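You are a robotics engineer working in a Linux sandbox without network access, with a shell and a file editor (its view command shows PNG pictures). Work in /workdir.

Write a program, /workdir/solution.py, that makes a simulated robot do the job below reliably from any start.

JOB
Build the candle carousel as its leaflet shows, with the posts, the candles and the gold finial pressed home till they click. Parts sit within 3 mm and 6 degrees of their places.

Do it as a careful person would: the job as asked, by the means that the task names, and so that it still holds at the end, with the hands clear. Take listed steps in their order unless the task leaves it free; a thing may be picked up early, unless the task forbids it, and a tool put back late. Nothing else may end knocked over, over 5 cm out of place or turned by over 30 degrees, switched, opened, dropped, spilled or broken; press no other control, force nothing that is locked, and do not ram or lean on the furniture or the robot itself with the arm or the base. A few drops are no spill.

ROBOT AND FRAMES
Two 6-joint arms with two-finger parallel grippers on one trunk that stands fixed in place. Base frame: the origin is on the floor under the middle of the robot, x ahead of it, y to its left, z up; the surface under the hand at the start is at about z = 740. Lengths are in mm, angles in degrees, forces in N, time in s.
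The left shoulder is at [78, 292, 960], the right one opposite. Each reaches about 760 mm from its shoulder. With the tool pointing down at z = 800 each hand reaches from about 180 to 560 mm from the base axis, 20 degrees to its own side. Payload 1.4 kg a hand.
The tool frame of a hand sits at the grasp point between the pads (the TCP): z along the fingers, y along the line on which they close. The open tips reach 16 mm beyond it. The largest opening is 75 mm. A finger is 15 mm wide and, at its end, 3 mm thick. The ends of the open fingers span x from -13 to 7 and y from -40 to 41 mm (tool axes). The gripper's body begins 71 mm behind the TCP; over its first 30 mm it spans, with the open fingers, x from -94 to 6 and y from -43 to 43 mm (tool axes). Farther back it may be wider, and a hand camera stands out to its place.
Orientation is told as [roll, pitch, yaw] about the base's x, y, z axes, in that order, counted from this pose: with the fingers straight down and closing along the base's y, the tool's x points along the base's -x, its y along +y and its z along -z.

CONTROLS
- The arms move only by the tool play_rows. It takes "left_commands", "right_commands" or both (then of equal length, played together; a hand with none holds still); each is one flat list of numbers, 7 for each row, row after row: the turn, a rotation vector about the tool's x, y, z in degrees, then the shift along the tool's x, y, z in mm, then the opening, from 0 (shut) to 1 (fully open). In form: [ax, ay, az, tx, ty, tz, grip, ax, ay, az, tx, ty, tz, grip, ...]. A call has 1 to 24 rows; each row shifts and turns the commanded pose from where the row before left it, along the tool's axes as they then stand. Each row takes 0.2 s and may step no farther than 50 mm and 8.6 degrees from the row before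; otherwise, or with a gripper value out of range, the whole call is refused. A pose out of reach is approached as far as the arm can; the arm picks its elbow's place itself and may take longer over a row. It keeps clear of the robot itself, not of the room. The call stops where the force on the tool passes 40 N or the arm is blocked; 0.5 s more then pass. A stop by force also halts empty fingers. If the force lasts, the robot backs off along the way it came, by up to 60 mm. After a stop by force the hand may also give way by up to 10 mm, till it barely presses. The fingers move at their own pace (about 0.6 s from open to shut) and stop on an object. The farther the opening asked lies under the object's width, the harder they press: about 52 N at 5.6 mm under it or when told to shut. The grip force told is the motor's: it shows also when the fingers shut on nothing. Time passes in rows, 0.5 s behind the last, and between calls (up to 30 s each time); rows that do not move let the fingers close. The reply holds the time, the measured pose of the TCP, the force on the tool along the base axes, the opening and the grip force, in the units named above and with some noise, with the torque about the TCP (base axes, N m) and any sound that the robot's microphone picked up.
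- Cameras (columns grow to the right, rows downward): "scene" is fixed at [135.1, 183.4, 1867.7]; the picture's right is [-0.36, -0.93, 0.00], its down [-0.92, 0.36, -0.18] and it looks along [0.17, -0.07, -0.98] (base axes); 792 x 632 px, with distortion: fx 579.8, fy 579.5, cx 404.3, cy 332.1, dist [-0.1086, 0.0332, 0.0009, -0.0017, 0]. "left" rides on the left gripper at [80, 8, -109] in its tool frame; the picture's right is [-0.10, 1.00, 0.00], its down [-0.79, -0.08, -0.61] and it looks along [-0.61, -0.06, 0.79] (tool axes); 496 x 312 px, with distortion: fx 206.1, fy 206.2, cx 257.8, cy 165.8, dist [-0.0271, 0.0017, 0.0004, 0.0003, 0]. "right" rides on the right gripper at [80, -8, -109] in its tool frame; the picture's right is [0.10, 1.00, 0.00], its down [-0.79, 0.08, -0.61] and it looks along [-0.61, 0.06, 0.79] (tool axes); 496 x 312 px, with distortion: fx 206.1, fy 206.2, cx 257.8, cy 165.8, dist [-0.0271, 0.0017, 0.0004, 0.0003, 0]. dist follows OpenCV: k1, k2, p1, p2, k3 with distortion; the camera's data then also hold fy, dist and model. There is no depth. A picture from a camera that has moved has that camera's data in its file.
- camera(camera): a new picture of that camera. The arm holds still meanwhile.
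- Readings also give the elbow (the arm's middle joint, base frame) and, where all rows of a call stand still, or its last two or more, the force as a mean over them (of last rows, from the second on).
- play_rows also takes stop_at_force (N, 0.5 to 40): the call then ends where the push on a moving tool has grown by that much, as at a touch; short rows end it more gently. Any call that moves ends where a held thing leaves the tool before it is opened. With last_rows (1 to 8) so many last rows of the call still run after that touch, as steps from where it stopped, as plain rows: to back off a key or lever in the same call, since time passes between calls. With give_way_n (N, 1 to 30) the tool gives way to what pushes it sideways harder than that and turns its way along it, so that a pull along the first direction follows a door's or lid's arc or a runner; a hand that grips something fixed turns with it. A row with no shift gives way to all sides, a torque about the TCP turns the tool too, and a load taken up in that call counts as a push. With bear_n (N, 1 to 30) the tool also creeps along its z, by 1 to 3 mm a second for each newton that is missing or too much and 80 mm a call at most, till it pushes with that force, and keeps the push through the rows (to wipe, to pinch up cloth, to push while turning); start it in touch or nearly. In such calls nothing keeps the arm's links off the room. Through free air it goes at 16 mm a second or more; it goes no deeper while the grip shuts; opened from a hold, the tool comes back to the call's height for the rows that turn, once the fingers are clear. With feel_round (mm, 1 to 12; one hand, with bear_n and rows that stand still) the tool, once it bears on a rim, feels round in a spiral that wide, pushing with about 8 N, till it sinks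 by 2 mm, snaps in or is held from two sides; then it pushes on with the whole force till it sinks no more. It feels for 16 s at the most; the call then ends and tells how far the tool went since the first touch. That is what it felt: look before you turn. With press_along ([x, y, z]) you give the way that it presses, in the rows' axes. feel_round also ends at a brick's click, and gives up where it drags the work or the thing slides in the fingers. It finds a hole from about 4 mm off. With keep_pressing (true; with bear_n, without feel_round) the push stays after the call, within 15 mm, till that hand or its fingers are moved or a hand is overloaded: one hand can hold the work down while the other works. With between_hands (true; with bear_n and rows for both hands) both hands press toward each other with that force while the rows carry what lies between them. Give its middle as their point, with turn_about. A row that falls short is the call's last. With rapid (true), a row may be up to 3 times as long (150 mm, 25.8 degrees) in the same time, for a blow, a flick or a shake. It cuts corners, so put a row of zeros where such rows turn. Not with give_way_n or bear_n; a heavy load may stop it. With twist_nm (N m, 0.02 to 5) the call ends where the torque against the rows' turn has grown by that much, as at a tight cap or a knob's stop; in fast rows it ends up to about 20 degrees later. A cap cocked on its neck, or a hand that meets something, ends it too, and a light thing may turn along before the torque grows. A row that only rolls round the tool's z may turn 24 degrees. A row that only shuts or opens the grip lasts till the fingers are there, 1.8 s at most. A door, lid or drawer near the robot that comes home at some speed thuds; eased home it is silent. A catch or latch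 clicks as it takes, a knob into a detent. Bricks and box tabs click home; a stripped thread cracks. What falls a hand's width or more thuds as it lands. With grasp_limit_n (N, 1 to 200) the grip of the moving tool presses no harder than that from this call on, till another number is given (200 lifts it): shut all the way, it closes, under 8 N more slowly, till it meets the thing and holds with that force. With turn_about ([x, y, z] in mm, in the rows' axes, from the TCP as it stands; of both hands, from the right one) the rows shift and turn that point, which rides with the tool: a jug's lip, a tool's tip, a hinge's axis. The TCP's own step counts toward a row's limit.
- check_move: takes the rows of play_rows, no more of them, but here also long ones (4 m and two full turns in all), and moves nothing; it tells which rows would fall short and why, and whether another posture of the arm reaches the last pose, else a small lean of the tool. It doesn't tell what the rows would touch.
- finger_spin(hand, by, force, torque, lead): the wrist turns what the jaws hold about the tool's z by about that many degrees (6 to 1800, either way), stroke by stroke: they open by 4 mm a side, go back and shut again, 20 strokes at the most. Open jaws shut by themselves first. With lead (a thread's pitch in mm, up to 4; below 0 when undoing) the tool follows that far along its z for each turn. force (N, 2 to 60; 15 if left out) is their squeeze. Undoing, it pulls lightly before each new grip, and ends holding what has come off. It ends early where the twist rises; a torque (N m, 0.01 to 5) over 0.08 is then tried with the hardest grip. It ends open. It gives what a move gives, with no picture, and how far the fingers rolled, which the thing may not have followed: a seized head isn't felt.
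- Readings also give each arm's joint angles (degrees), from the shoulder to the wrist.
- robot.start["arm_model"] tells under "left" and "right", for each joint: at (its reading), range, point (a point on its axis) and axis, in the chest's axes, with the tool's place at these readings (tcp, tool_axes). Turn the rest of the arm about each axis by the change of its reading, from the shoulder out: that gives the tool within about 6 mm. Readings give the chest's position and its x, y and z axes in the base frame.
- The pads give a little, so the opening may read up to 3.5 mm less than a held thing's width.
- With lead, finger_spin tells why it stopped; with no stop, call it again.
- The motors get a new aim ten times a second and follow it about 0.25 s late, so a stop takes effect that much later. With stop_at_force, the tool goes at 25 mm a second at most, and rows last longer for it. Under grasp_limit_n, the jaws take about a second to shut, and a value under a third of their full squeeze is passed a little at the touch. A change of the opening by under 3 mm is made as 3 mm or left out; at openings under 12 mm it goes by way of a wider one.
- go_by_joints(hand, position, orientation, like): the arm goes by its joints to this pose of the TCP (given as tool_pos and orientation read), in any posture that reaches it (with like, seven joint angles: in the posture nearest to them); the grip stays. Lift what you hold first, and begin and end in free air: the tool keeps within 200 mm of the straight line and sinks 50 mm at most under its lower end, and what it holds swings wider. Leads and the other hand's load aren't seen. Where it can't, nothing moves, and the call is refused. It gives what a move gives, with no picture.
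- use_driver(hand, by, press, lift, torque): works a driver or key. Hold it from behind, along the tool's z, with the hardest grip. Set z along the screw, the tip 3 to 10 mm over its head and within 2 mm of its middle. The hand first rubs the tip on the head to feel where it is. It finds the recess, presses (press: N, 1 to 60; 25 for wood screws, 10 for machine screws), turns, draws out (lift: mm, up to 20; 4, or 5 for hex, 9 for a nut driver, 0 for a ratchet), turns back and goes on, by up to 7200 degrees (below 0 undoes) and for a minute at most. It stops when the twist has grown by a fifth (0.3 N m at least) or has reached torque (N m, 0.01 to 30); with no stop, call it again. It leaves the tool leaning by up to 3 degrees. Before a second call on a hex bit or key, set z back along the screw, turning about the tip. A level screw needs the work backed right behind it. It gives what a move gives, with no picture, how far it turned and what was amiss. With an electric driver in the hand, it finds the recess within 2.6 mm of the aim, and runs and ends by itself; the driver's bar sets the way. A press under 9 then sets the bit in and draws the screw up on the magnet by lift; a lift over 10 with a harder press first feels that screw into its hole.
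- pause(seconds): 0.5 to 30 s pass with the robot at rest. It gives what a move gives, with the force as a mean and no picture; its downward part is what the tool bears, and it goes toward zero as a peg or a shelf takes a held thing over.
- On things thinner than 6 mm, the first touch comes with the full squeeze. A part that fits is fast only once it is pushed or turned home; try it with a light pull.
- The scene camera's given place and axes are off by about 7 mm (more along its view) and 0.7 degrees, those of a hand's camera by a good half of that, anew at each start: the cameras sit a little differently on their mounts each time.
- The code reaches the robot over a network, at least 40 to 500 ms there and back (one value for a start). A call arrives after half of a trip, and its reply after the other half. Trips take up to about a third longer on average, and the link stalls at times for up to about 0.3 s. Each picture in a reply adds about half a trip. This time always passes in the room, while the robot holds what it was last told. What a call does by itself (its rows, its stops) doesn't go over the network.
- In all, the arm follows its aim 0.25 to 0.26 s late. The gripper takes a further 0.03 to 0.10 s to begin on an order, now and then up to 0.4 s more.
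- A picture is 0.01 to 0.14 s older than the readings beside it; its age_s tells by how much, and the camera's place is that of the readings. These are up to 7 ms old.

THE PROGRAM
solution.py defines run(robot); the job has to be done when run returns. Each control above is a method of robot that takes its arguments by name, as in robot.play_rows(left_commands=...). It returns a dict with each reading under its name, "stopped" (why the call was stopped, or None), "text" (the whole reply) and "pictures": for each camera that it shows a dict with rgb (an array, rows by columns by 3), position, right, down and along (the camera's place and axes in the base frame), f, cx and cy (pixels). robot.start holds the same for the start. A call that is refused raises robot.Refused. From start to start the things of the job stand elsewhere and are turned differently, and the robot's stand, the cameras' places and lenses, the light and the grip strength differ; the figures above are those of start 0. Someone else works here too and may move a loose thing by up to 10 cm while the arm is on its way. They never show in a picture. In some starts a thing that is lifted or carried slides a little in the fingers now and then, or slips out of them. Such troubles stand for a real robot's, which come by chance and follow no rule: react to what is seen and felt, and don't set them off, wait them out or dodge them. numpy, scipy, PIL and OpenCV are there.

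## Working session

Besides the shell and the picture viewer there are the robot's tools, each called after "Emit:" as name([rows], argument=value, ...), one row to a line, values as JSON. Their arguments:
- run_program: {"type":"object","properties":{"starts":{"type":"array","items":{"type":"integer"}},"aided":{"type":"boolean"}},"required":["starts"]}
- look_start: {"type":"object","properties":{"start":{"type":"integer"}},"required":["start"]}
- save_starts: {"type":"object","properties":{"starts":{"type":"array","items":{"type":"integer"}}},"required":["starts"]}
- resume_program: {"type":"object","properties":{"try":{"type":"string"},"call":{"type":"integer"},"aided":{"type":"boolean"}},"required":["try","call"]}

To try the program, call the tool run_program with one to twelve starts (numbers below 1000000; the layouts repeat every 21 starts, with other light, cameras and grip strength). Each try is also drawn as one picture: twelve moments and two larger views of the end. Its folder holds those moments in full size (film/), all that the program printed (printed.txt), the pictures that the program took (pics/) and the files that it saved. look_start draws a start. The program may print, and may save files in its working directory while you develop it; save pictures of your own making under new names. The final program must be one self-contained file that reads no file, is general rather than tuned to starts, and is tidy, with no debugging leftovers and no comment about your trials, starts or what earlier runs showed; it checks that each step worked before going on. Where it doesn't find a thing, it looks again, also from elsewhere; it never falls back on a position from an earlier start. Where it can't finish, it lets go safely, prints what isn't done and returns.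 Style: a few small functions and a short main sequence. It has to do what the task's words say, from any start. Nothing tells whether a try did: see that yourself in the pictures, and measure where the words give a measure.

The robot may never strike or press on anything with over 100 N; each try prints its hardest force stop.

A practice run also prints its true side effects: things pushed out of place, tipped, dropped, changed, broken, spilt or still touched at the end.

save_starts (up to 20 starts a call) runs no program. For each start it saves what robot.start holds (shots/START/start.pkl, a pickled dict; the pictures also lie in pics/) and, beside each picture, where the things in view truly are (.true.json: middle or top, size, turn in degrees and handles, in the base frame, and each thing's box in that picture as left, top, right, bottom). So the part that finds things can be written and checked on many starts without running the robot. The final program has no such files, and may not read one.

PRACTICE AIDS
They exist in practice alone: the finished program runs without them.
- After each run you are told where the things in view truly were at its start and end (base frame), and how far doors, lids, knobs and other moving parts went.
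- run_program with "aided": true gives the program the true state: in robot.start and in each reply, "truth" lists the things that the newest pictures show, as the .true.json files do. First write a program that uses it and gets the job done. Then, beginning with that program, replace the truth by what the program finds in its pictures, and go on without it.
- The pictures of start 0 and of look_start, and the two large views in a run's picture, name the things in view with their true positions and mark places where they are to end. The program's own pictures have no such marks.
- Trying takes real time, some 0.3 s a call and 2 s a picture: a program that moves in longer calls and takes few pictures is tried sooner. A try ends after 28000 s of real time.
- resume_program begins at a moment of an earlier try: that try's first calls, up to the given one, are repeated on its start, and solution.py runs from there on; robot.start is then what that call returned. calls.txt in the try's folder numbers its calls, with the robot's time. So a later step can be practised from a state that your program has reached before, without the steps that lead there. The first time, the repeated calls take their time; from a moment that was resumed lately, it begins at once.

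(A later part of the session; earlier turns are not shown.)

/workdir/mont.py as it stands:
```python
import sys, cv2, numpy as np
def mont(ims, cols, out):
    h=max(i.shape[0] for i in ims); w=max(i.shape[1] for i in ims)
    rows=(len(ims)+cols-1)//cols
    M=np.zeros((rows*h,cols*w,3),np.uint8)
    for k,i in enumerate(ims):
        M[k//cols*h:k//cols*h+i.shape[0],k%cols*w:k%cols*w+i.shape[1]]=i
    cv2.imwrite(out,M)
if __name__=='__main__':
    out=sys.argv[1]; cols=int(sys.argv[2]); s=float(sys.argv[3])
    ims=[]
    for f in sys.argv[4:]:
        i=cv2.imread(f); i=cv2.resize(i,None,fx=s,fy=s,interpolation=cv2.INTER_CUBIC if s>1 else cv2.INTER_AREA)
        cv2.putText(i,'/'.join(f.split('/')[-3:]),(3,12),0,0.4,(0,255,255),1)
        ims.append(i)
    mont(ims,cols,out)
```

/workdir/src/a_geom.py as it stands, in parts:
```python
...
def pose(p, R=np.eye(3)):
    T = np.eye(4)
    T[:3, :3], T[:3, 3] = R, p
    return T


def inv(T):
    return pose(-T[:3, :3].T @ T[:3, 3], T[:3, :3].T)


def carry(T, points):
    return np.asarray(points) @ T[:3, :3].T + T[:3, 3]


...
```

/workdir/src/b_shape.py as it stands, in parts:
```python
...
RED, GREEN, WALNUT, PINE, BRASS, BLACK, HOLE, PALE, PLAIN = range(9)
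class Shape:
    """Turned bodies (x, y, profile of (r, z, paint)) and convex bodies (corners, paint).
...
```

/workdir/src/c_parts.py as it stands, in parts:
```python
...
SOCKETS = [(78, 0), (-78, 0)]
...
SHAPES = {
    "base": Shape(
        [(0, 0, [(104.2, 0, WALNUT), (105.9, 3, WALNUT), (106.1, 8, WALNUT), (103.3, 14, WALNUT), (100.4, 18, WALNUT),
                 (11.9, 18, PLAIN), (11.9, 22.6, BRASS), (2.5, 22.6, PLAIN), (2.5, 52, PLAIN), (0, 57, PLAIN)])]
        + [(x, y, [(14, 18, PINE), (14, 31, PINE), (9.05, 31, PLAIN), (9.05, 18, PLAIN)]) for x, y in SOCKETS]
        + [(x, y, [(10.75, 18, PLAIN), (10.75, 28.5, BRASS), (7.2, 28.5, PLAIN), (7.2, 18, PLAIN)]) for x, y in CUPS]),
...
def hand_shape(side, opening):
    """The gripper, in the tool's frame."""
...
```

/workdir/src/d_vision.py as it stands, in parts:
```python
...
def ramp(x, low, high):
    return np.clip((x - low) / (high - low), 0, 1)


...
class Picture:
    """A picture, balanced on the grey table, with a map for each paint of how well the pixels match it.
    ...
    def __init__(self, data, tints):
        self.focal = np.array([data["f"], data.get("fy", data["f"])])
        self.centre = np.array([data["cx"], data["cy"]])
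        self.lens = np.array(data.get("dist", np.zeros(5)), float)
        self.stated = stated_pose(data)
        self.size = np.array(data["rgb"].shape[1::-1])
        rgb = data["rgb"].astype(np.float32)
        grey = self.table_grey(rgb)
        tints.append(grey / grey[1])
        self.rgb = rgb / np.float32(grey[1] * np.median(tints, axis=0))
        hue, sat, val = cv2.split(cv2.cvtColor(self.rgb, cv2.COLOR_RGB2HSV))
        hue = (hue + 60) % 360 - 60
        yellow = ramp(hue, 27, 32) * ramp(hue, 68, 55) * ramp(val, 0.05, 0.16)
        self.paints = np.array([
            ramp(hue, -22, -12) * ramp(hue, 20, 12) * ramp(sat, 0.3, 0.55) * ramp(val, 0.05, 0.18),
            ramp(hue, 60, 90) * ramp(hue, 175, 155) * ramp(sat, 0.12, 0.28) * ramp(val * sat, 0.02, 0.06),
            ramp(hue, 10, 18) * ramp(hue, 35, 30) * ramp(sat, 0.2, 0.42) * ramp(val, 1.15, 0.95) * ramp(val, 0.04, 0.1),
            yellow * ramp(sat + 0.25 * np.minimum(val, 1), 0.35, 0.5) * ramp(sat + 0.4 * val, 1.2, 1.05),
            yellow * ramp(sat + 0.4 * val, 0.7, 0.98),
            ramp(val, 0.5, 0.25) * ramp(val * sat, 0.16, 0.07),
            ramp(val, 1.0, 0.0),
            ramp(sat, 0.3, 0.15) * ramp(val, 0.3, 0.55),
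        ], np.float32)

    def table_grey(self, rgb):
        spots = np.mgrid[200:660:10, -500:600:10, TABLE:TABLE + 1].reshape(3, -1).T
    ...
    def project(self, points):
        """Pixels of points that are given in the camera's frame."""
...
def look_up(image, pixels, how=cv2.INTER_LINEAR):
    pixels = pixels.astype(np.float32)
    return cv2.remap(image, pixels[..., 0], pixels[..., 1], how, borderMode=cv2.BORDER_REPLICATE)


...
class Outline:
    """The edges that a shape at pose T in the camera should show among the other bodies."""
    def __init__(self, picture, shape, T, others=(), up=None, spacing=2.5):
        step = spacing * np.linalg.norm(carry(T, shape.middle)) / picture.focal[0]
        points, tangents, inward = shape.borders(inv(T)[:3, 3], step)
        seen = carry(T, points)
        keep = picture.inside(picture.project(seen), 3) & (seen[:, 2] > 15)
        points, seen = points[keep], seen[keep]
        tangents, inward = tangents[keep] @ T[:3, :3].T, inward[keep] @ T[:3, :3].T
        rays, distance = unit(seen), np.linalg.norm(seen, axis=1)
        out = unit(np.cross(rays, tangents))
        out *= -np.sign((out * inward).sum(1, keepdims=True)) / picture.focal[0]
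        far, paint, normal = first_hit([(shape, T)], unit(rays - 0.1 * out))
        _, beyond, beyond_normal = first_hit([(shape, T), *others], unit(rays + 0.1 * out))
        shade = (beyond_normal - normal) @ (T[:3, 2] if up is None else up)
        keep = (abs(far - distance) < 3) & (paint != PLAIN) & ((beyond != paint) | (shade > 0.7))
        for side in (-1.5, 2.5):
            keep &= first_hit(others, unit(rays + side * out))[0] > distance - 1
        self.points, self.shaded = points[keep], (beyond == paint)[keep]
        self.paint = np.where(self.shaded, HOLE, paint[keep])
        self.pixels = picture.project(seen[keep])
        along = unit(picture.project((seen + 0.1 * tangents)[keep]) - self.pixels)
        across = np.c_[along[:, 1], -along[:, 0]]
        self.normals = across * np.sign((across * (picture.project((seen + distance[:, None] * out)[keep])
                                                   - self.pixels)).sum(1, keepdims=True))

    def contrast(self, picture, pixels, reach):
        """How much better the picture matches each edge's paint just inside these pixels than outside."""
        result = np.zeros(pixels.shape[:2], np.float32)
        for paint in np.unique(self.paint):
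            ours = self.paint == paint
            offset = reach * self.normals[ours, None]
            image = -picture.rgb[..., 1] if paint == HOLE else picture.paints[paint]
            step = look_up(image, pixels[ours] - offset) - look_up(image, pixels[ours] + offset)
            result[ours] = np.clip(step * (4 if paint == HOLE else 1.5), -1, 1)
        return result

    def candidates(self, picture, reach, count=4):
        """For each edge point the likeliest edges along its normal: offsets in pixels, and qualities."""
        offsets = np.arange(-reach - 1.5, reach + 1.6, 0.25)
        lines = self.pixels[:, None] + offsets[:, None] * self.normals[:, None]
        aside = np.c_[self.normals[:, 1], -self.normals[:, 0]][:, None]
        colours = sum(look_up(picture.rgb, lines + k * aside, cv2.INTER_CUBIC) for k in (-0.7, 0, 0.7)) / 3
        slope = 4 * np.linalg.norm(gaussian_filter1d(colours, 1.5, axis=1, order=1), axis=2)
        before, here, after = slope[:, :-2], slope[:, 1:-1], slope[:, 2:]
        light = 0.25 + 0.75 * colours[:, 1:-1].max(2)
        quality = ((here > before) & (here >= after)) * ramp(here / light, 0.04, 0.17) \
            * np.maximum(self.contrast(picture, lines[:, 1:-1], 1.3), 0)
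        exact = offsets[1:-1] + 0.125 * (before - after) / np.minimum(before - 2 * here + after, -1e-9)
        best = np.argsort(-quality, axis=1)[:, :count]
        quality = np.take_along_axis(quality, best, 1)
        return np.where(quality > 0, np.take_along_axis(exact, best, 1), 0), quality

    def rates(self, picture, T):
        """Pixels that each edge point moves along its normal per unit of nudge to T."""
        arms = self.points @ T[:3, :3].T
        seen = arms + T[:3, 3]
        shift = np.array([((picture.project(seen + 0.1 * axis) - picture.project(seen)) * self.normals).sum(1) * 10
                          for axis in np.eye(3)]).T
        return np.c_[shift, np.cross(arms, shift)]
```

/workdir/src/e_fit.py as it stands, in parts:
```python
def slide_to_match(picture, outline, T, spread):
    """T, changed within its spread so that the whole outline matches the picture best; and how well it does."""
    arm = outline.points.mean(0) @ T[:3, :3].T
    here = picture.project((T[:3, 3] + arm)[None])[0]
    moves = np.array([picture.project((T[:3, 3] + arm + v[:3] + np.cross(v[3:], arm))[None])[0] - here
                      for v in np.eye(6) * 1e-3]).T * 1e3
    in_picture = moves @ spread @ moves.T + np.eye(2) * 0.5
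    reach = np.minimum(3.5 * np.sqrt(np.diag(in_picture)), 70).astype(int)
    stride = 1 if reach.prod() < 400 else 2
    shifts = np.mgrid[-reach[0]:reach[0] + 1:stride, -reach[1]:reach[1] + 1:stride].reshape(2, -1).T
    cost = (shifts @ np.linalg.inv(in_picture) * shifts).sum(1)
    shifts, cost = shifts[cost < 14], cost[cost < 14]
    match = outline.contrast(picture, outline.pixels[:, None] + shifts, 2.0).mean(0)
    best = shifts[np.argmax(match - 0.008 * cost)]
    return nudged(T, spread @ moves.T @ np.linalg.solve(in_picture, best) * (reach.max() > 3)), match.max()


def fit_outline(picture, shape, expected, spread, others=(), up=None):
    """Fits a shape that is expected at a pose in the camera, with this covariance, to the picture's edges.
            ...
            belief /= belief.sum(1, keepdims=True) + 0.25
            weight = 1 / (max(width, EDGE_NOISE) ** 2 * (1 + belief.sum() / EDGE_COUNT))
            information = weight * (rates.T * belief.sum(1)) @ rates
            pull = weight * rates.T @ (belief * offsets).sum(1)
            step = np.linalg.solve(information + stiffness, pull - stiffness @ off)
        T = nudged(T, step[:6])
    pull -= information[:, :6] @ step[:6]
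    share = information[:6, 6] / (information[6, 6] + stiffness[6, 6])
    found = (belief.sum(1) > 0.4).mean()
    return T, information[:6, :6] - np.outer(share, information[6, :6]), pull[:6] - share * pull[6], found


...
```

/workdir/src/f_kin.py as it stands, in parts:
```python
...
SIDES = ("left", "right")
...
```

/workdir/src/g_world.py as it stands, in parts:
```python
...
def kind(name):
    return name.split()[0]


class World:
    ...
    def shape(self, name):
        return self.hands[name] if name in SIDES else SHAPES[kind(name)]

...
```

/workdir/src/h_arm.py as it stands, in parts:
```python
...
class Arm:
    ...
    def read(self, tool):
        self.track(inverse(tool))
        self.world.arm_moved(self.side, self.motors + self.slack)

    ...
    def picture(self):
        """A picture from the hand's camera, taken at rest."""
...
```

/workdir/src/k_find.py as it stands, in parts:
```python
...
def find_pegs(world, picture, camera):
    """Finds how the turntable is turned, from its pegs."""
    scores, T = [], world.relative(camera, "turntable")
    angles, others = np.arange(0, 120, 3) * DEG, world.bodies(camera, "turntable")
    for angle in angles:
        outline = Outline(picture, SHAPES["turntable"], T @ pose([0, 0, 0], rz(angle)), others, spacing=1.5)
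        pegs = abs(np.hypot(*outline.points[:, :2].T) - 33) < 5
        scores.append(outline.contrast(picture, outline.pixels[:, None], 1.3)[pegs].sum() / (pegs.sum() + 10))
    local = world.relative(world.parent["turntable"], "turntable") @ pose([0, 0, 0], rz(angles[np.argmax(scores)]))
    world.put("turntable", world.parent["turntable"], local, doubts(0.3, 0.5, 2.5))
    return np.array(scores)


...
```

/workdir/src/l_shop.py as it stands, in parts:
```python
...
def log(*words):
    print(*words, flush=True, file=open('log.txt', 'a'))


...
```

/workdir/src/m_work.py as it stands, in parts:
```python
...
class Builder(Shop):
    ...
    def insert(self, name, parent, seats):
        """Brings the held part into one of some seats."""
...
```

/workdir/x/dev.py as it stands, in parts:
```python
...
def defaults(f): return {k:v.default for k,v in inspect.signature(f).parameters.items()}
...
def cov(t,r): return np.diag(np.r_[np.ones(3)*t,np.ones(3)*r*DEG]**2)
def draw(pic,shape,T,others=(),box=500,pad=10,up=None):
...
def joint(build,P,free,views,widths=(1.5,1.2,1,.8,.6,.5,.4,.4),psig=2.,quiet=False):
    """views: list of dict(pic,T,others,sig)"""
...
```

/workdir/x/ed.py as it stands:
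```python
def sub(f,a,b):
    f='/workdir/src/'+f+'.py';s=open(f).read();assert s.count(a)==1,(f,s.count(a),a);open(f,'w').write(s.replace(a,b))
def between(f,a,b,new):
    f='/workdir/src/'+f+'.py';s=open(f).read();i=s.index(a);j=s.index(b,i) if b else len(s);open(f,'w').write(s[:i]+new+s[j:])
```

View /workdir/runs/015_start42/film/11_1062s.png

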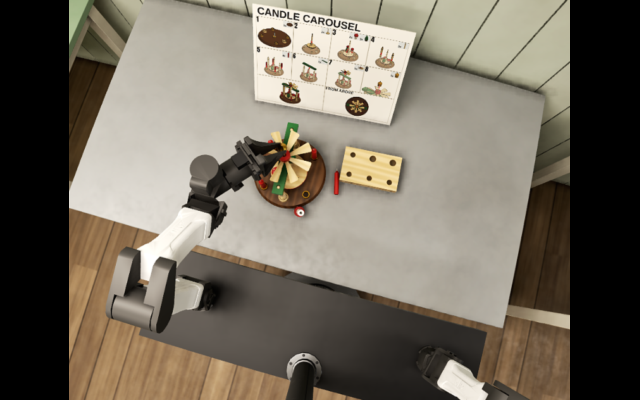

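```bash
cd /workdir && python3 - <<'E'
import json,glob,collections
d=collections.defaultdict(list)
for f in glob.glob('shots/*/pics/000_scene.true.json'):
    for t in json.load(open(f))['things']: d[t['name']].append((tuple(t['size']),t['centre'][2],t.get('tilt')))
for k,v in d.items(): print(k,collections.Counter(v).most_common(3))
print(json.load(open('shots/0/pics/000_scene.true.json'))['things'][0])
E
cat x/s2.py x/s7.py | head -60; cat runs/015_start42/printed.txt | head
```

```text
carousel base [(((210.0, 210.0, 57.0), 768.0, 0), 40)]
carousel turntable [(((106.0, 106.0, 179.0), 829.0, 0), 40)]
wooden fir tree [(((31.0, 31.0, 62.0), 771.0, 0), 40)]
wooden toadstool [(((31.0, 31.0, 46.0), 763.0, 0), 80)]
green bridge [(((192.0, 28.0, 14.0), 747.0, 0), 40)]
carousel fan wheel [(((140.0, 140.0, 24.0), 752.0, 0), 40)]
turned post [(((18.0, 18.0, 146.0), 818.0, 0), 80)]
red carousel candle [(((14.0, 14.0, 66.0), 778.0, 0), 160)]
gold finial [(((22.0, 22.0, 34.0), 751.0, 84), 40)]
drilled storage block [(((170.0, 104.0, 23.0), 751.0, 0), 30)]
carousel leaflet [(((420.0, 193.0, 265.0), 873.0, 0), 9)]
{'name': 'carousel base', 'centre': [457.0, 194.0, 768.0], 'size': [210.0, 210.0, 57.0], 'yaw': -178.0, 'tilt': 0, 'foot_top_z': [740.0, 797.0], 'box': [289, 247, 396, 325]}
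from s0 import *
def toad(rs=9.3,z1=23,R=15.5,z2=32,r3=10.5,z3=41.5,r4=3,H=46):
    return Shape([(0,0,[(0,0,PLAIN),(rs,0,PALE),(rs,z1,RED),(R,z1,RED),(R,z2,RED),(r3,z3,RED),(r4,H,RED),(0,H,0)])])
def tree(rs=9.3,z1=12,R=15.5,z2=21,r3=10,z3=29,R2=13,z4=38,r5=7,z5=46,R3=8.8,r6=.8,H=62):
    return Shape([(0,0,[(0,0,PLAIN),(rs,0,WALNUT),(rs,z1,GREEN),(R,z1,GREEN),(R,z2,GREEN),(r3,z3,GREEN),(R2,z3,GREEN),(R2,z4,GREEN),(r5,z5,GREEN),(R3,z5,GREEN),(r6,H,GREEN),(0,H,0)])])
def tt(R=53,h=7,r1=9,z1=72,r2=6,z2=146,r3=3,H=179,pr=2.7,ph=16,pd=34,pa=0):
    return Shape([(0,0,[(0,0,PLAIN),(R,0,RED),(R,h,PINE),(r1,h,PINE),(r1,z1,PINE),(r2,z1,PINE),(r2,z2,PINE),(r3,z2,BRASS),(r3,H-1,BRASS),(r3-1,H,BRASS),(0,H,0)])]+[(*(rz(pa*DEG)[:2,:2]@p),[(pr,h,PINE),(pr,ph,PINE),(0,ph,0)]) for p in around(3,pd)])
def prefit(V,sh,sd=6):
    for v in V:
        r=fit_outline(v['pic'],sh,v['T'],cov(sd,1),v['others'],v['up'])
        if r: v['T']=r[0];v['sig']=cov(5,.7);print(v['i'],round(r[3],2),end='; ')
    print()
if __name__=='__main__':
  ims=[]
  for n,f,free in (('toadstool 1',toad,'rs z1 z2 r3 z3 r4 H'),('tree',tree,'rs z1 z2 r3 z3 R2 z4 r5 z5 R3 H')):
    V=views(n);prefit(V,f());P=joint(f,defaults(f),free.split(),V,widths=(2.5,2,1.5,1.2,1,.8,.6,.5,.4,.4))
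    ims+=[draw(v['pic'],f(**P),v['T'],v['others'],380,up=v['up']) for v in V[:5]]+[np.zeros((9,9,3),np.uint8)]*(5-len(V))
  V=views('turntable');ims+=[draw(v['pic'],tt(),v['T'],v['others'],380,up=v['up']) for v in V[:5]]
  mont(ims,5,'/workdir/v/a.png')
from s0 import *
S={};sh_=[]
for i,l in enumerate(L[1:],1):
    v=views(l['name'],[i])[0];p=v['pic'];sh=SHAPES[kind(l['name'])]
    r=fit_outline(p,sh,v['T'],cov(5,1),v['others'],v['up']);v['T']=r[0];sh_.append((l['name'],round(r[3],2)))
    u=np.mgrid[0:312,0:496].reshape(2,-1).T[:,::-1];r=p.rays(u)
    far,pt,n=first_hit([(sh,v['T'])],r);f2,p2,_=first_hit(v['others'],r);pt[f2<far]=-1;pt=pt.reshape(312,496)
    hsv=cv2.cvtColor(p.rgb,cv2.COLOR_RGB2HSV);hsv[...,0]=(hsv[...,0]+60)%360-60
    for k in range(8):
        m=cv2.erode((pt==k).astype(np.uint8),np.ones((3,3)))>0
        if m.any(): S.setdefault((kind(l['name']),k),[]).append(np.c_[hsv[m],p.paints[k][m]])
    w=r@l['cam'][:3,:3].T;P=l['cam'][:3,3]+w*((740-l['cam'][2,3])/w[:,2:])
    tb=(far>1e5)&(p2<0)&(w[:,2]<0)&(P[:,0]>200)&(P[:,0]<590)&(abs(P[:,1])<550);m=cv2.erode(tb.reshape(312,496).astype(np.uint8),np.ones((15,15)))>0
    S.setdefault(('table',0),[]).append(np.c_[hsv[m],p.paints[3][m]])
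print(sh_)
for k,v in S.items():
    v=np.vstack(v)
    for lo,hi in((0,.15),(.15,.35),(.35,.7),(.7,9)):
        w=v[(v[:,2]>=lo)&(v[:,2]<hi)]
        if len(w)>100: print(k,'val',lo,len(w),'hue',np.percentile(w[:,0],[3,50,97]).round(),'sat',np.percentile(w[:,1],[3,50,97]),'match %.2f'%w[:,3].mean())
```

```bash
cd /workdir && cat > x/s8.py <<'E'
exec(open('/workdir/x/dev.py').read())
LOGS={}
def logs(pat='015*'):
    if pat not in LOGS: LOGS[pat]=[(r.split('/')[-2],i,e) for r in sorted(glob.glob(f'/workdir/runs/{pat}/log.pkl')) for i,e in enumerate(pickle.load(open(r,'rb')))]
    return LOGS[pat]
def views(name,maxd=270,n=30,pat='015*',cond=lambda e,m:True,shift=np.eye(4),minfound=.6):
    V=[]
    for r,i,e in logs(pat):
        if e['side']=='scene': continue
        for m,T in e['poses'].items():
            if m in SIDES or kind(m)!=name: continue
            eye=inv(e['cam']);X=eye@T;c=carry(X,SHAPES[name].middle)
            if np.linalg.norm(c)<maxd and c[2]>.7*np.linalg.norm(c) and cond(e,m): V.append((r,i,e,m))
    out=[]
    for k in np.random.RandomState(0).permutation(len(V)):
        r,i,e,m=V[k];eye=inv(e['cam']);pic=Picture(e['pic'],list(e['tints']))
        others=[(hand_shape(o,round(e['opening'][o]*2)/2) if o in SIDES else SHAPES[kind(o)],eye@T) for o,T in e['poses'].items() if o!=m]
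        f=fit_outline(pic,SHAPES[name],eye@e['poses'][m]@shift,cov(1.5,.5),others,eye[:3,2])
        if f and f[3]>minfound and len(Outline(pic,SHAPES[name],f[0],others).points)>60:
            out.append(dict(pic=pic,T=f[0],others=others,up=eye[:3,2],sig=cov(5,.7),id=(r[-2:],i),found=f[3]))
        if len(out)>=n: break
    return out
E
cat > x/s9.py <<'E'
exec(open('/workdir/x/s8.py').read())
def base(R0=104.2,z0=2,R1=105.9,z1=5,R2=106.1,z2=10,R3=103.3,z3=16,R4=100.4,rw=11.9,zw=24.6,rs=14,zs=33,rsi=9.05,rc=10.75,zc=30.5,rci=7.2,cx=58,cy=62):
    return Shape([(0,0,[(R0,z0,WALNUT),(R1,z1,WALNUT),(R2,z2,WALNUT),(R3,z3,WALNUT),(R4,20,WALNUT),(rw,20,PLAIN),(rw,zw,BRASS),(2.5,zw,PLAIN),(2.5,52,PLAIN),(0,57,PLAIN)])]
        +[(x,y,[(rs,20,PINE),(rs,zs,PINE),(rsi,zs,PLAIN),(rsi,20,PLAIN)]) for x,y in SOCKETS]
        +[(x*cx,y*cy,[(rc,20,PLAIN),(rc,zc,BRASS),(rci,zc,PLAIN),(rci,20,PLAIN)]) for x in(1,-1) for y in(1,-1)])
V=views('base',330,40,cond=lambda e,m:'bridge' not in e['poses'] or e['poses']['bridge'][2,3]<800)
for v in V: v['T']=v['T']@pose([0,0,-2])
print(len(V))
P=joint(base,defaults(base),'R0 z0 R1 R2 R3 R4 rw zw rs zs rsi rc zc rci cx cy'.split(),V,widths=(1.2,1,.8,.6,.5,.4,.4))
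mont([draw(v['pic'],base(**P),v['T'],v['others'],620,up=v['up']) for v in V[:6]],3,'/workdir/v/a.png')
E
time python3 x/s9.py
```

```text
40
rms 0.253 found 0.79 R0=102.83~0.2 z0=0.47~0.2 R1=105.78 R2=105.91 R3=103.24 R4=100.22 rw=11.92 zw=24.55 rs=13.98 zs=33.03 rsi=9.28 rc=10.73 zc=30.73 rci=7.18 cx=57.95 cy=61.95
real	0m19.563s
user	0m18.727s
sys	0m0.604s
```

View /workdir/v/a.png

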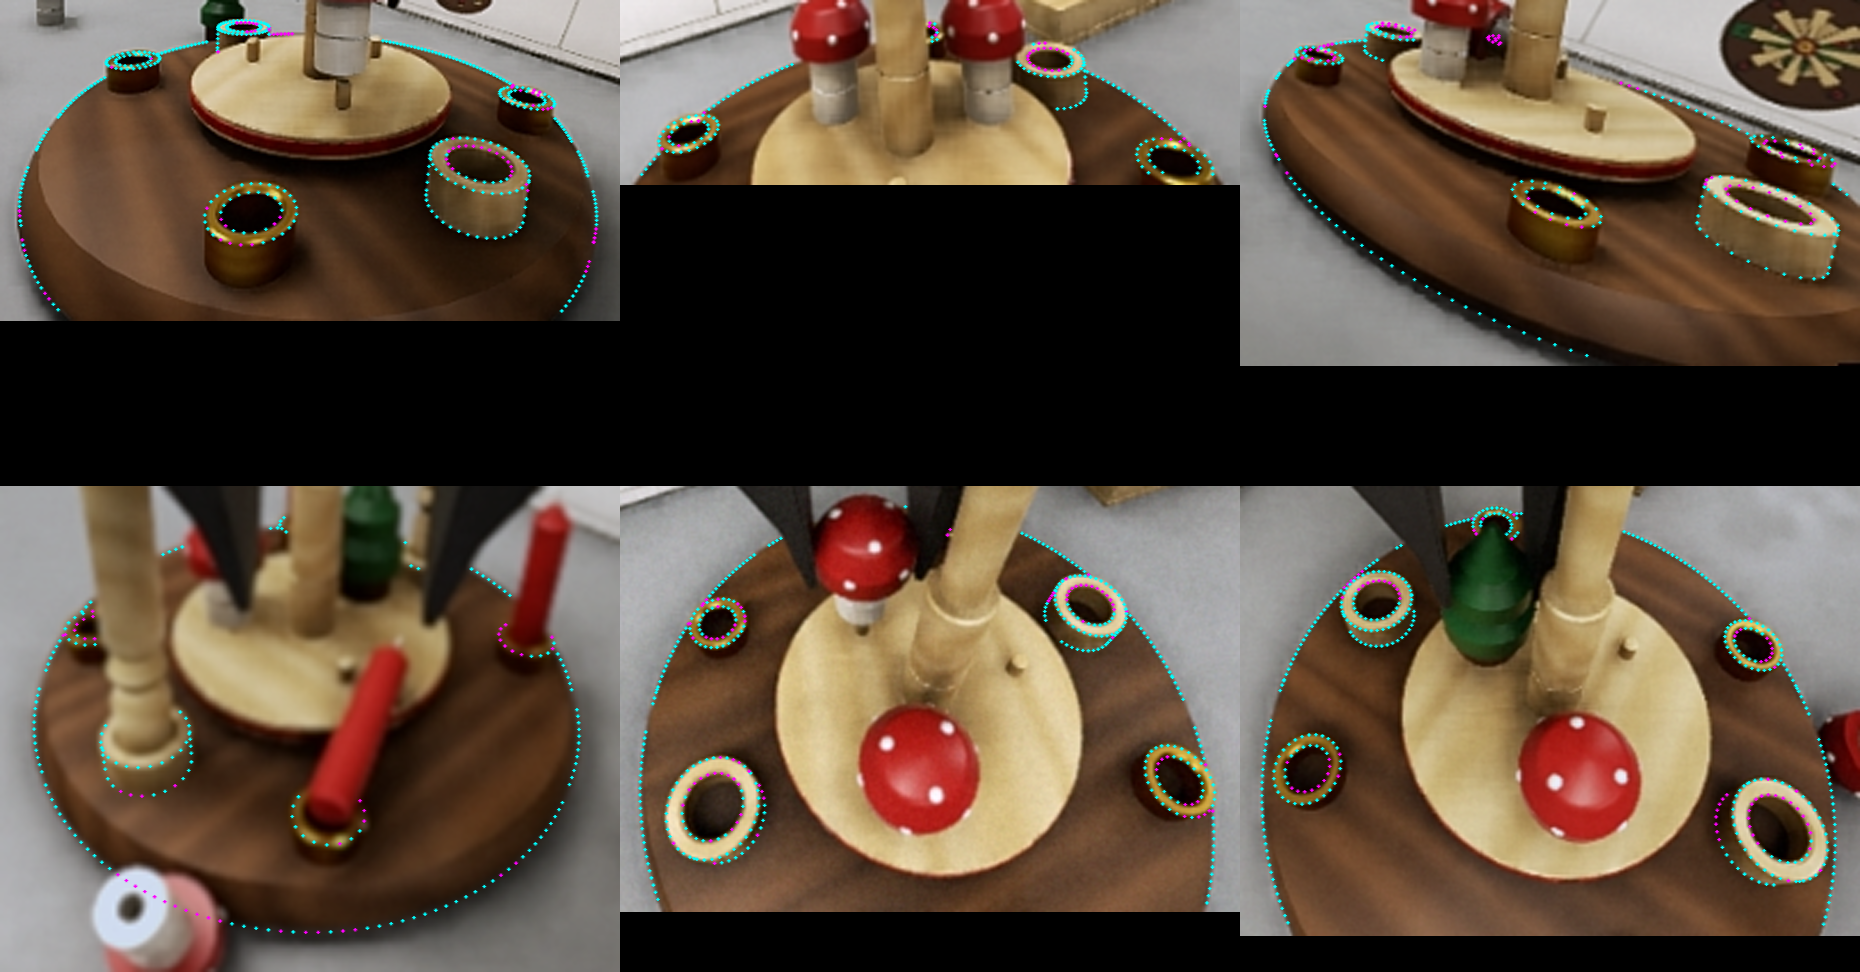

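```bash
cd /workdir && python3 x/show2.py 015_start42 21:toadstool_1 25:toadstool_1 32:toadstool_2 38:tree 101:candle_1 108:candle_2 127:fan 149:finial 119:bridge 13:turntable 165:finial 142:fan
```

```text
(no output)
```

View /workdir/v/s.png

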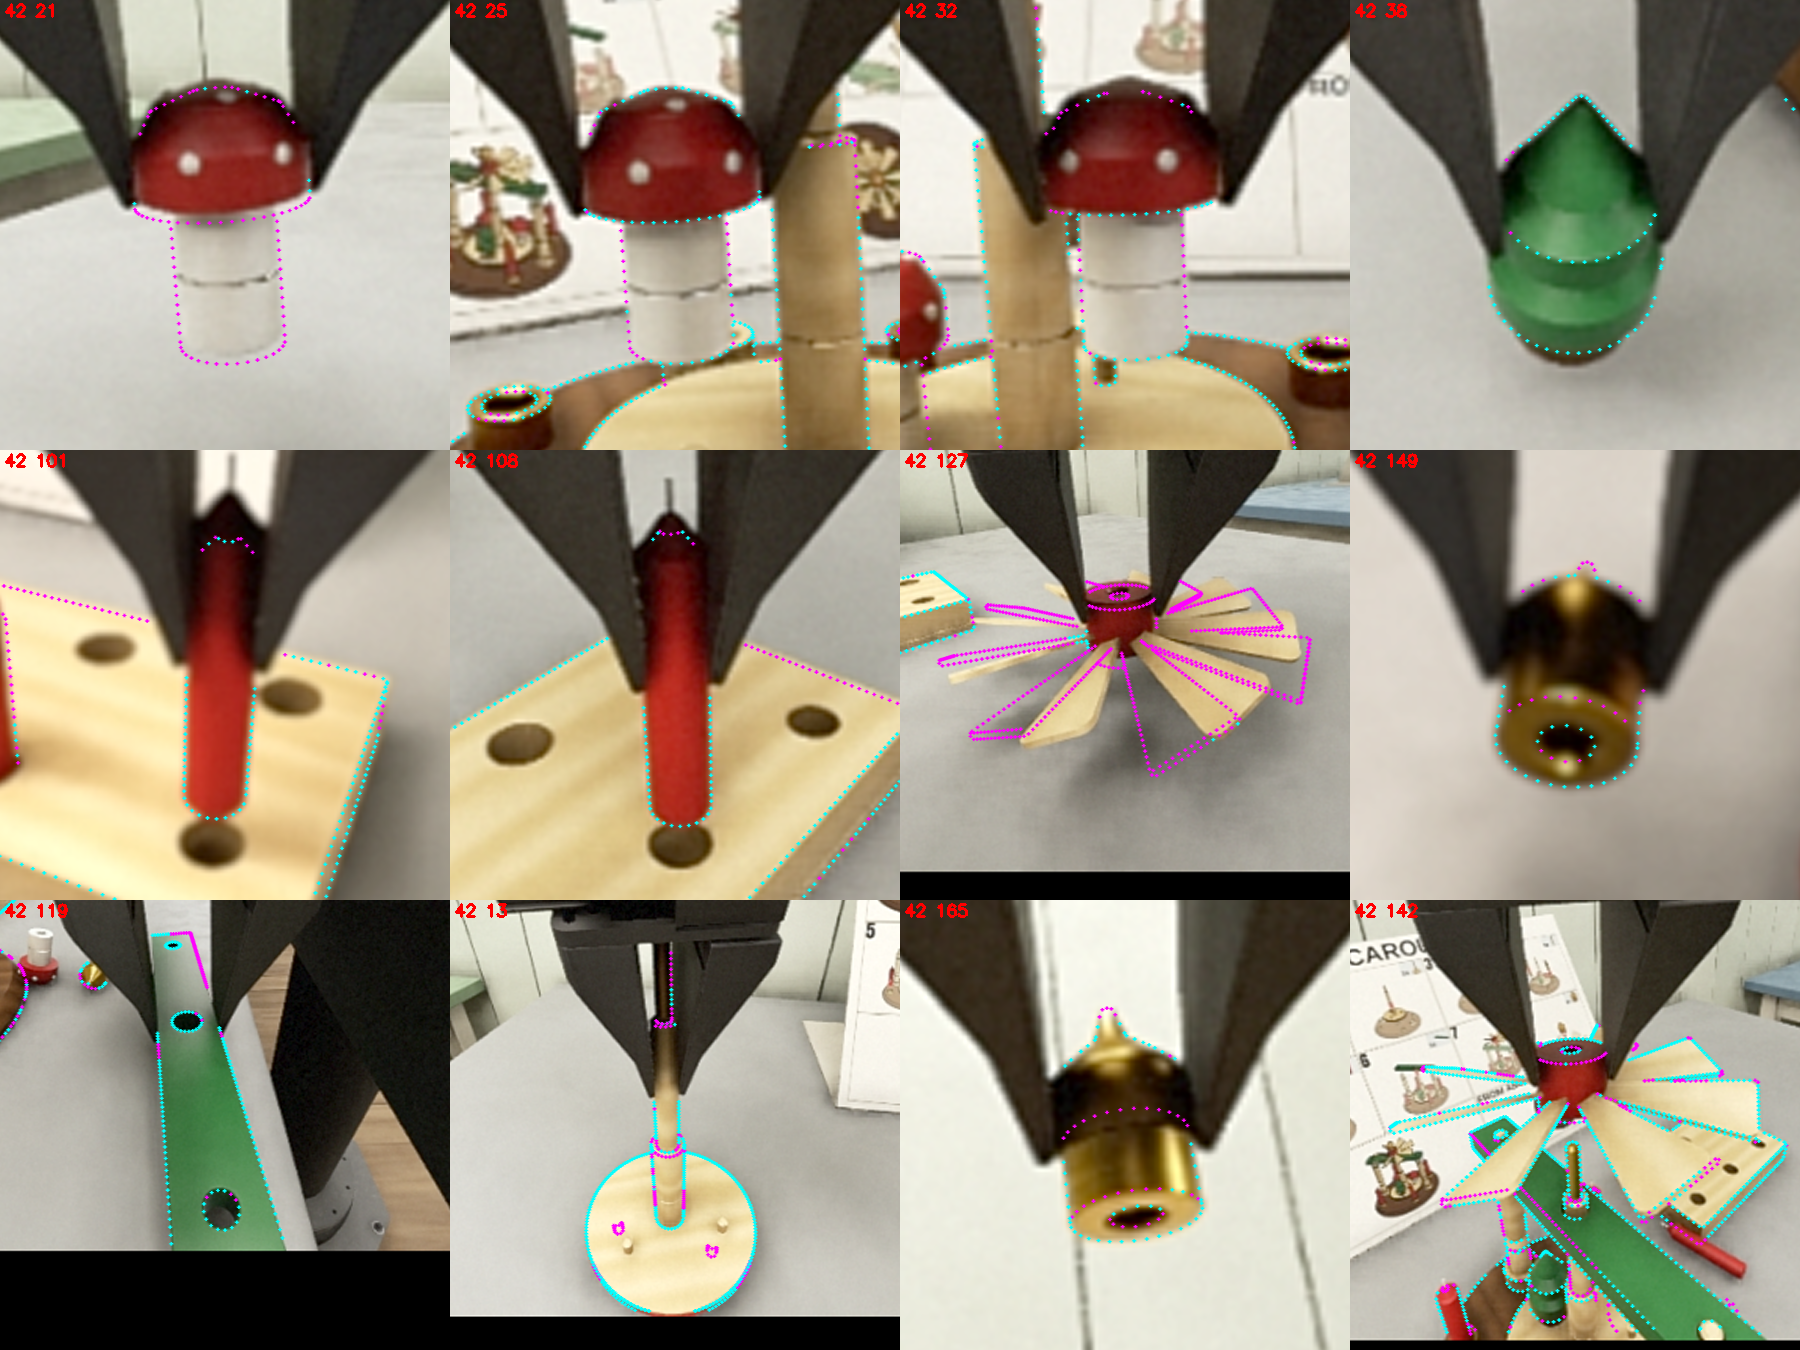

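```bash
cd /workdir && grep -ln "feel_round" x/*.py runs/*/solution.py; grep -n "feel_round" x/*.py | cut -c1-220; df -h /workdir | tail -1; du -sh runs; grep -h "feel\|felt" runs/01[01]*/printed.txt runs/01[01]*/calls.txt | head -20 | cut -c1-400
```

```text
x/r4.py
runs/011_start2/solution.py
x/r4.py:50:            r=a.play([a.aim]*2,bear_n=8,feel_round=5,press_along=[float(v) for v in -a.pose()[2,:3]]);say('feel',r)
/dev/vda        252G  2.2G   79G   3% /
686M	runs
   feel off [-2.45  3.23] h 13.9 F [-2.16, -1.35, 9.79] t 184.7 the right tool went since the first touch: [1.5, -1.9, -0.1]
   feel off [-2.61  2.24] h 0.5 F [-3.66, -3.99, 9.8] t 240.0 the right tool went since the first touch: [0.8, -0.5, -0.2]
```

```bash
cd /workdir && python3 - <<'E'
import sys;sys.path.insert(0,'x')
from ed import *
sub('d_vision',"""            ramp(sat, 0.3, 0.15) * ramp(val, 0.3, 0.55),
        ], np.float32)
""","""            ramp(sat, 0.3, 0.15) * ramp(val, 0.3, 0.55),
        ], np.float32)
        self.dark = ramp(val, 0.36, 0.14)
""")
between('d_vision',"    def contrast(self","    def rates(",'''    def contrast(self, picture, pixels, reach):
        """How much better the picture matches each edge's paint just inside these pixels than outside;
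        and how well it matches on both sides."""
        step, both = np.zeros((2, *pixels.shape[:2]), np.float32)
        for paint in np.unique(self.paint):
            ours = self.paint == paint
            sides = [pixels[ours] + way * reach * self.normals[ours, None] for way in (-1, 1)]
            image = -2.7 * picture.rgb[..., 1] if paint == HOLE else picture.paints[paint]
            inner, outer = (look_up(image, side) for side in sides)
            step[ours], both[ours] = inner - outer, np.clip(np.minimum(inner, outer), 0, 1)
            if paint in (RED, GREEN, PINE, BRASS):
                shadow = look_up(picture.dark, sides[0]) - np.maximum(outer, look_up(picture.dark, sides[1]))
                step[ours] += self.dim * np.maximum(shadow, 0)
        return np.clip(1.5 * step, -1, 1), both

    def candidates(self, picture, reach, count=4):
        """For each edge point the likeliest edges along its normal: offsets in pixels, and qualities."""
        offsets = np.arange(-reach - 1.5, reach + 1.6, 0.25)
        lines = self.pixels[:, None] + offsets[:, None] * self.normals[:, None]
        aside = np.c_[self.normals[:, 1], -self.normals[:, 0]][:, None]
        colours = sum(look_up(picture.rgb, lines + k * aside, cv2.INTER_CUBIC) for k in (-0.7, 0, 0.7)) / 3
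        slope = 4 * np.linalg.norm(gaussian_filter1d(colours, 1.5, axis=1, order=1), axis=2)
        before, here, after = slope[:, :-2], slope[:, 1:-1], slope[:, 2:]
        light = 0.25 + 0.75 * colours[:, 1:-1].max(2)
        step, both = self.contrast(picture, lines[:, 1:-1], 1.3)
        quality = ((here > before) & (here >= after)) * ramp(here / light, 0.04, 0.17) * np.maximum(step, 0.3 * both)
        exact = offsets[1:-1] + 0.125 * (before - after) / np.minimum(before - 2 * here + after, -1e-9)
        best = np.argsort(-quality, axis=1)[:, :count]
        quality = np.take_along_axis(quality, best, 1)
        return np.where(quality > 0, np.take_along_axis(exact, best, 1), 0), quality

''')
sub('d_vision',"        self.pixels = picture.project(seen[keep])\n","        self.pixels, self.dim = picture.project(seen[keep]), 0.7 * (np.linalg.norm(carry(T, shape.middle)) < 230)\n")
sub('d_vision',"match = outline.contrast(picture, outline.pixels[:, None] + shifts, 2.0).mean(0)","match = outline.contrast(picture, outline.pixels[:, None] + shifts, 2.0)[0].mean(0)") if 0 else None
sub('e_fit',"shifts, 2.0).mean(0)","shifts, 2.0)[0].mean(0)")
sub('e_fit',"    found = (belief.sum(1) > 0.4).mean()\n","    telling = 1 - 0.8 * outline.contrast(picture, outline.pixels[:, None], 2.0)[1][:, 0]\n    found = (belief.sum(1) > 0.4) @ telling / telling.sum()\n")
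sub('k_find',"1.3)[pegs]","1.3)[0][pegs]")
E
cat > x/s10.py <<'E'
exec(open('/workdir/x/s8.py').read())
def candle(r=6.95,z1=63,r2=1.5,z2=70):
    return Shape([(0,0,[(0,0,RED),(r,0,RED),(r,z1,RED),(r2,z2,PLAIN),(0,z2,PLAIN)])])
def toad(rs=9.45,z1=26.2,R=15.5,z2=35.5,r3=11.5,z3=42.9,r4=3.6,z4=46,H=47):
    return Shape([(0,0,[(0,0,PLAIN),(rs,0,PALE),(rs,z1,RED),(R,z1,RED),(R,z2,RED),(r3,z3,RED),(r4,z4,RED),(0,H,0)])])
def tree(rs=9.45,z1=12.9,R=15.5,z2=23.5,r3=9.1,z3=30.3,R2=13,z4=39.8,r5=6.2,z5=46.6,R3=9.1,r6=1.1,H=62):
    return Shape([(0,0,[(0,0,PLAIN),(rs,0,WALNUT),(rs,z1,GREEN),(R,z1,GREEN),(R,z2,GREEN),(r3,z3,GREEN),(R2,z3,GREEN),(R2,z4,GREEN),(r5,z5,GREEN),(R3,z5,GREEN),(r6,H,GREEN),(0,H,0)])])
def fin(r0=9.2,z1=12,r2=10.2,z2=13,r3=10.8,z3=15.7,r4=10.6,z4=20.6,r5=7.1,z5=24.4,r6=2.5,z6=28.7,r7=1,H=34.2,ri=3.7):
    return Shape([(0,0,[(0,10,PLAIN),(ri,10,PLAIN),(ri,0,BRASS),(r0,0,BRASS),(r0,z1,BRASS),(r2,z2,BRASS),(r3,z3,BRASS),(r4,z4,BRASS),(r5,z5,BRASS),(r6,z6,BRASS),(r7,H,BRASS),(0,H,PLAIN)])])
ims=[]
for n,f,free in (('candle',candle,'z1 r2 z2'),('toadstool',toad,'rs z1 z2 r3 z3 r4 z4 H'),('tree',tree,'rs z1 z2 r3 z3 R2 z4 r5 z5 R3 H'),('finial',fin,'ri z1 r3 r4 z4 r5 z5 r6 z6 H')):
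    V=views(n,185,30,cond=lambda e,m:n=='finial' or e['poses'][m][2,2]>.9,minfound=.5);print(n,len(V))
    P=joint(f,defaults(f),free.split(),V,widths=(2.5,2,1.5,1.2,1,.8,.6,.5,.4,.4))
    ims+=[draw(v['pic'],f(**P),v['T'],v['others'],300,up=v['up']) for v in V[:6]]
mont(ims,6,'/workdir/v/a.png')
E
time python3 x/s10.py
```

```text
candle 7
rms 0.175 found 0.97 z1=61.46~1.1 r2=1.11 z2=69.12~1.1
toadstool 30
rms 0.252 found 0.78 rs=9.24 z1=26.63 z2=36.27 r3=11.18 z3=43.67 r4=5.14~0.2 z4=45.90 H=47.17
tree 30
rms 0.243 found 0.78 rs=11.80 z1=13.74 z2=24.44 r3=8.89~0.2 z3=31.25 R2=13.04 z4=40.76 r5=6.19 z5=47.71 R3=9.11 H=63.09
finial 22
rms 0.279 found 0.77 ri=3.74 z1=9.90~0.2 r3=10.68 r4=10.34 z4=20.48 r5=6.06~0.4 z5=24.58~0.4 r6=2.89 z6=27.82~0.2 H=33.20
real	0m24.610s
user	0m23.690s
sys	0m0.661s
```

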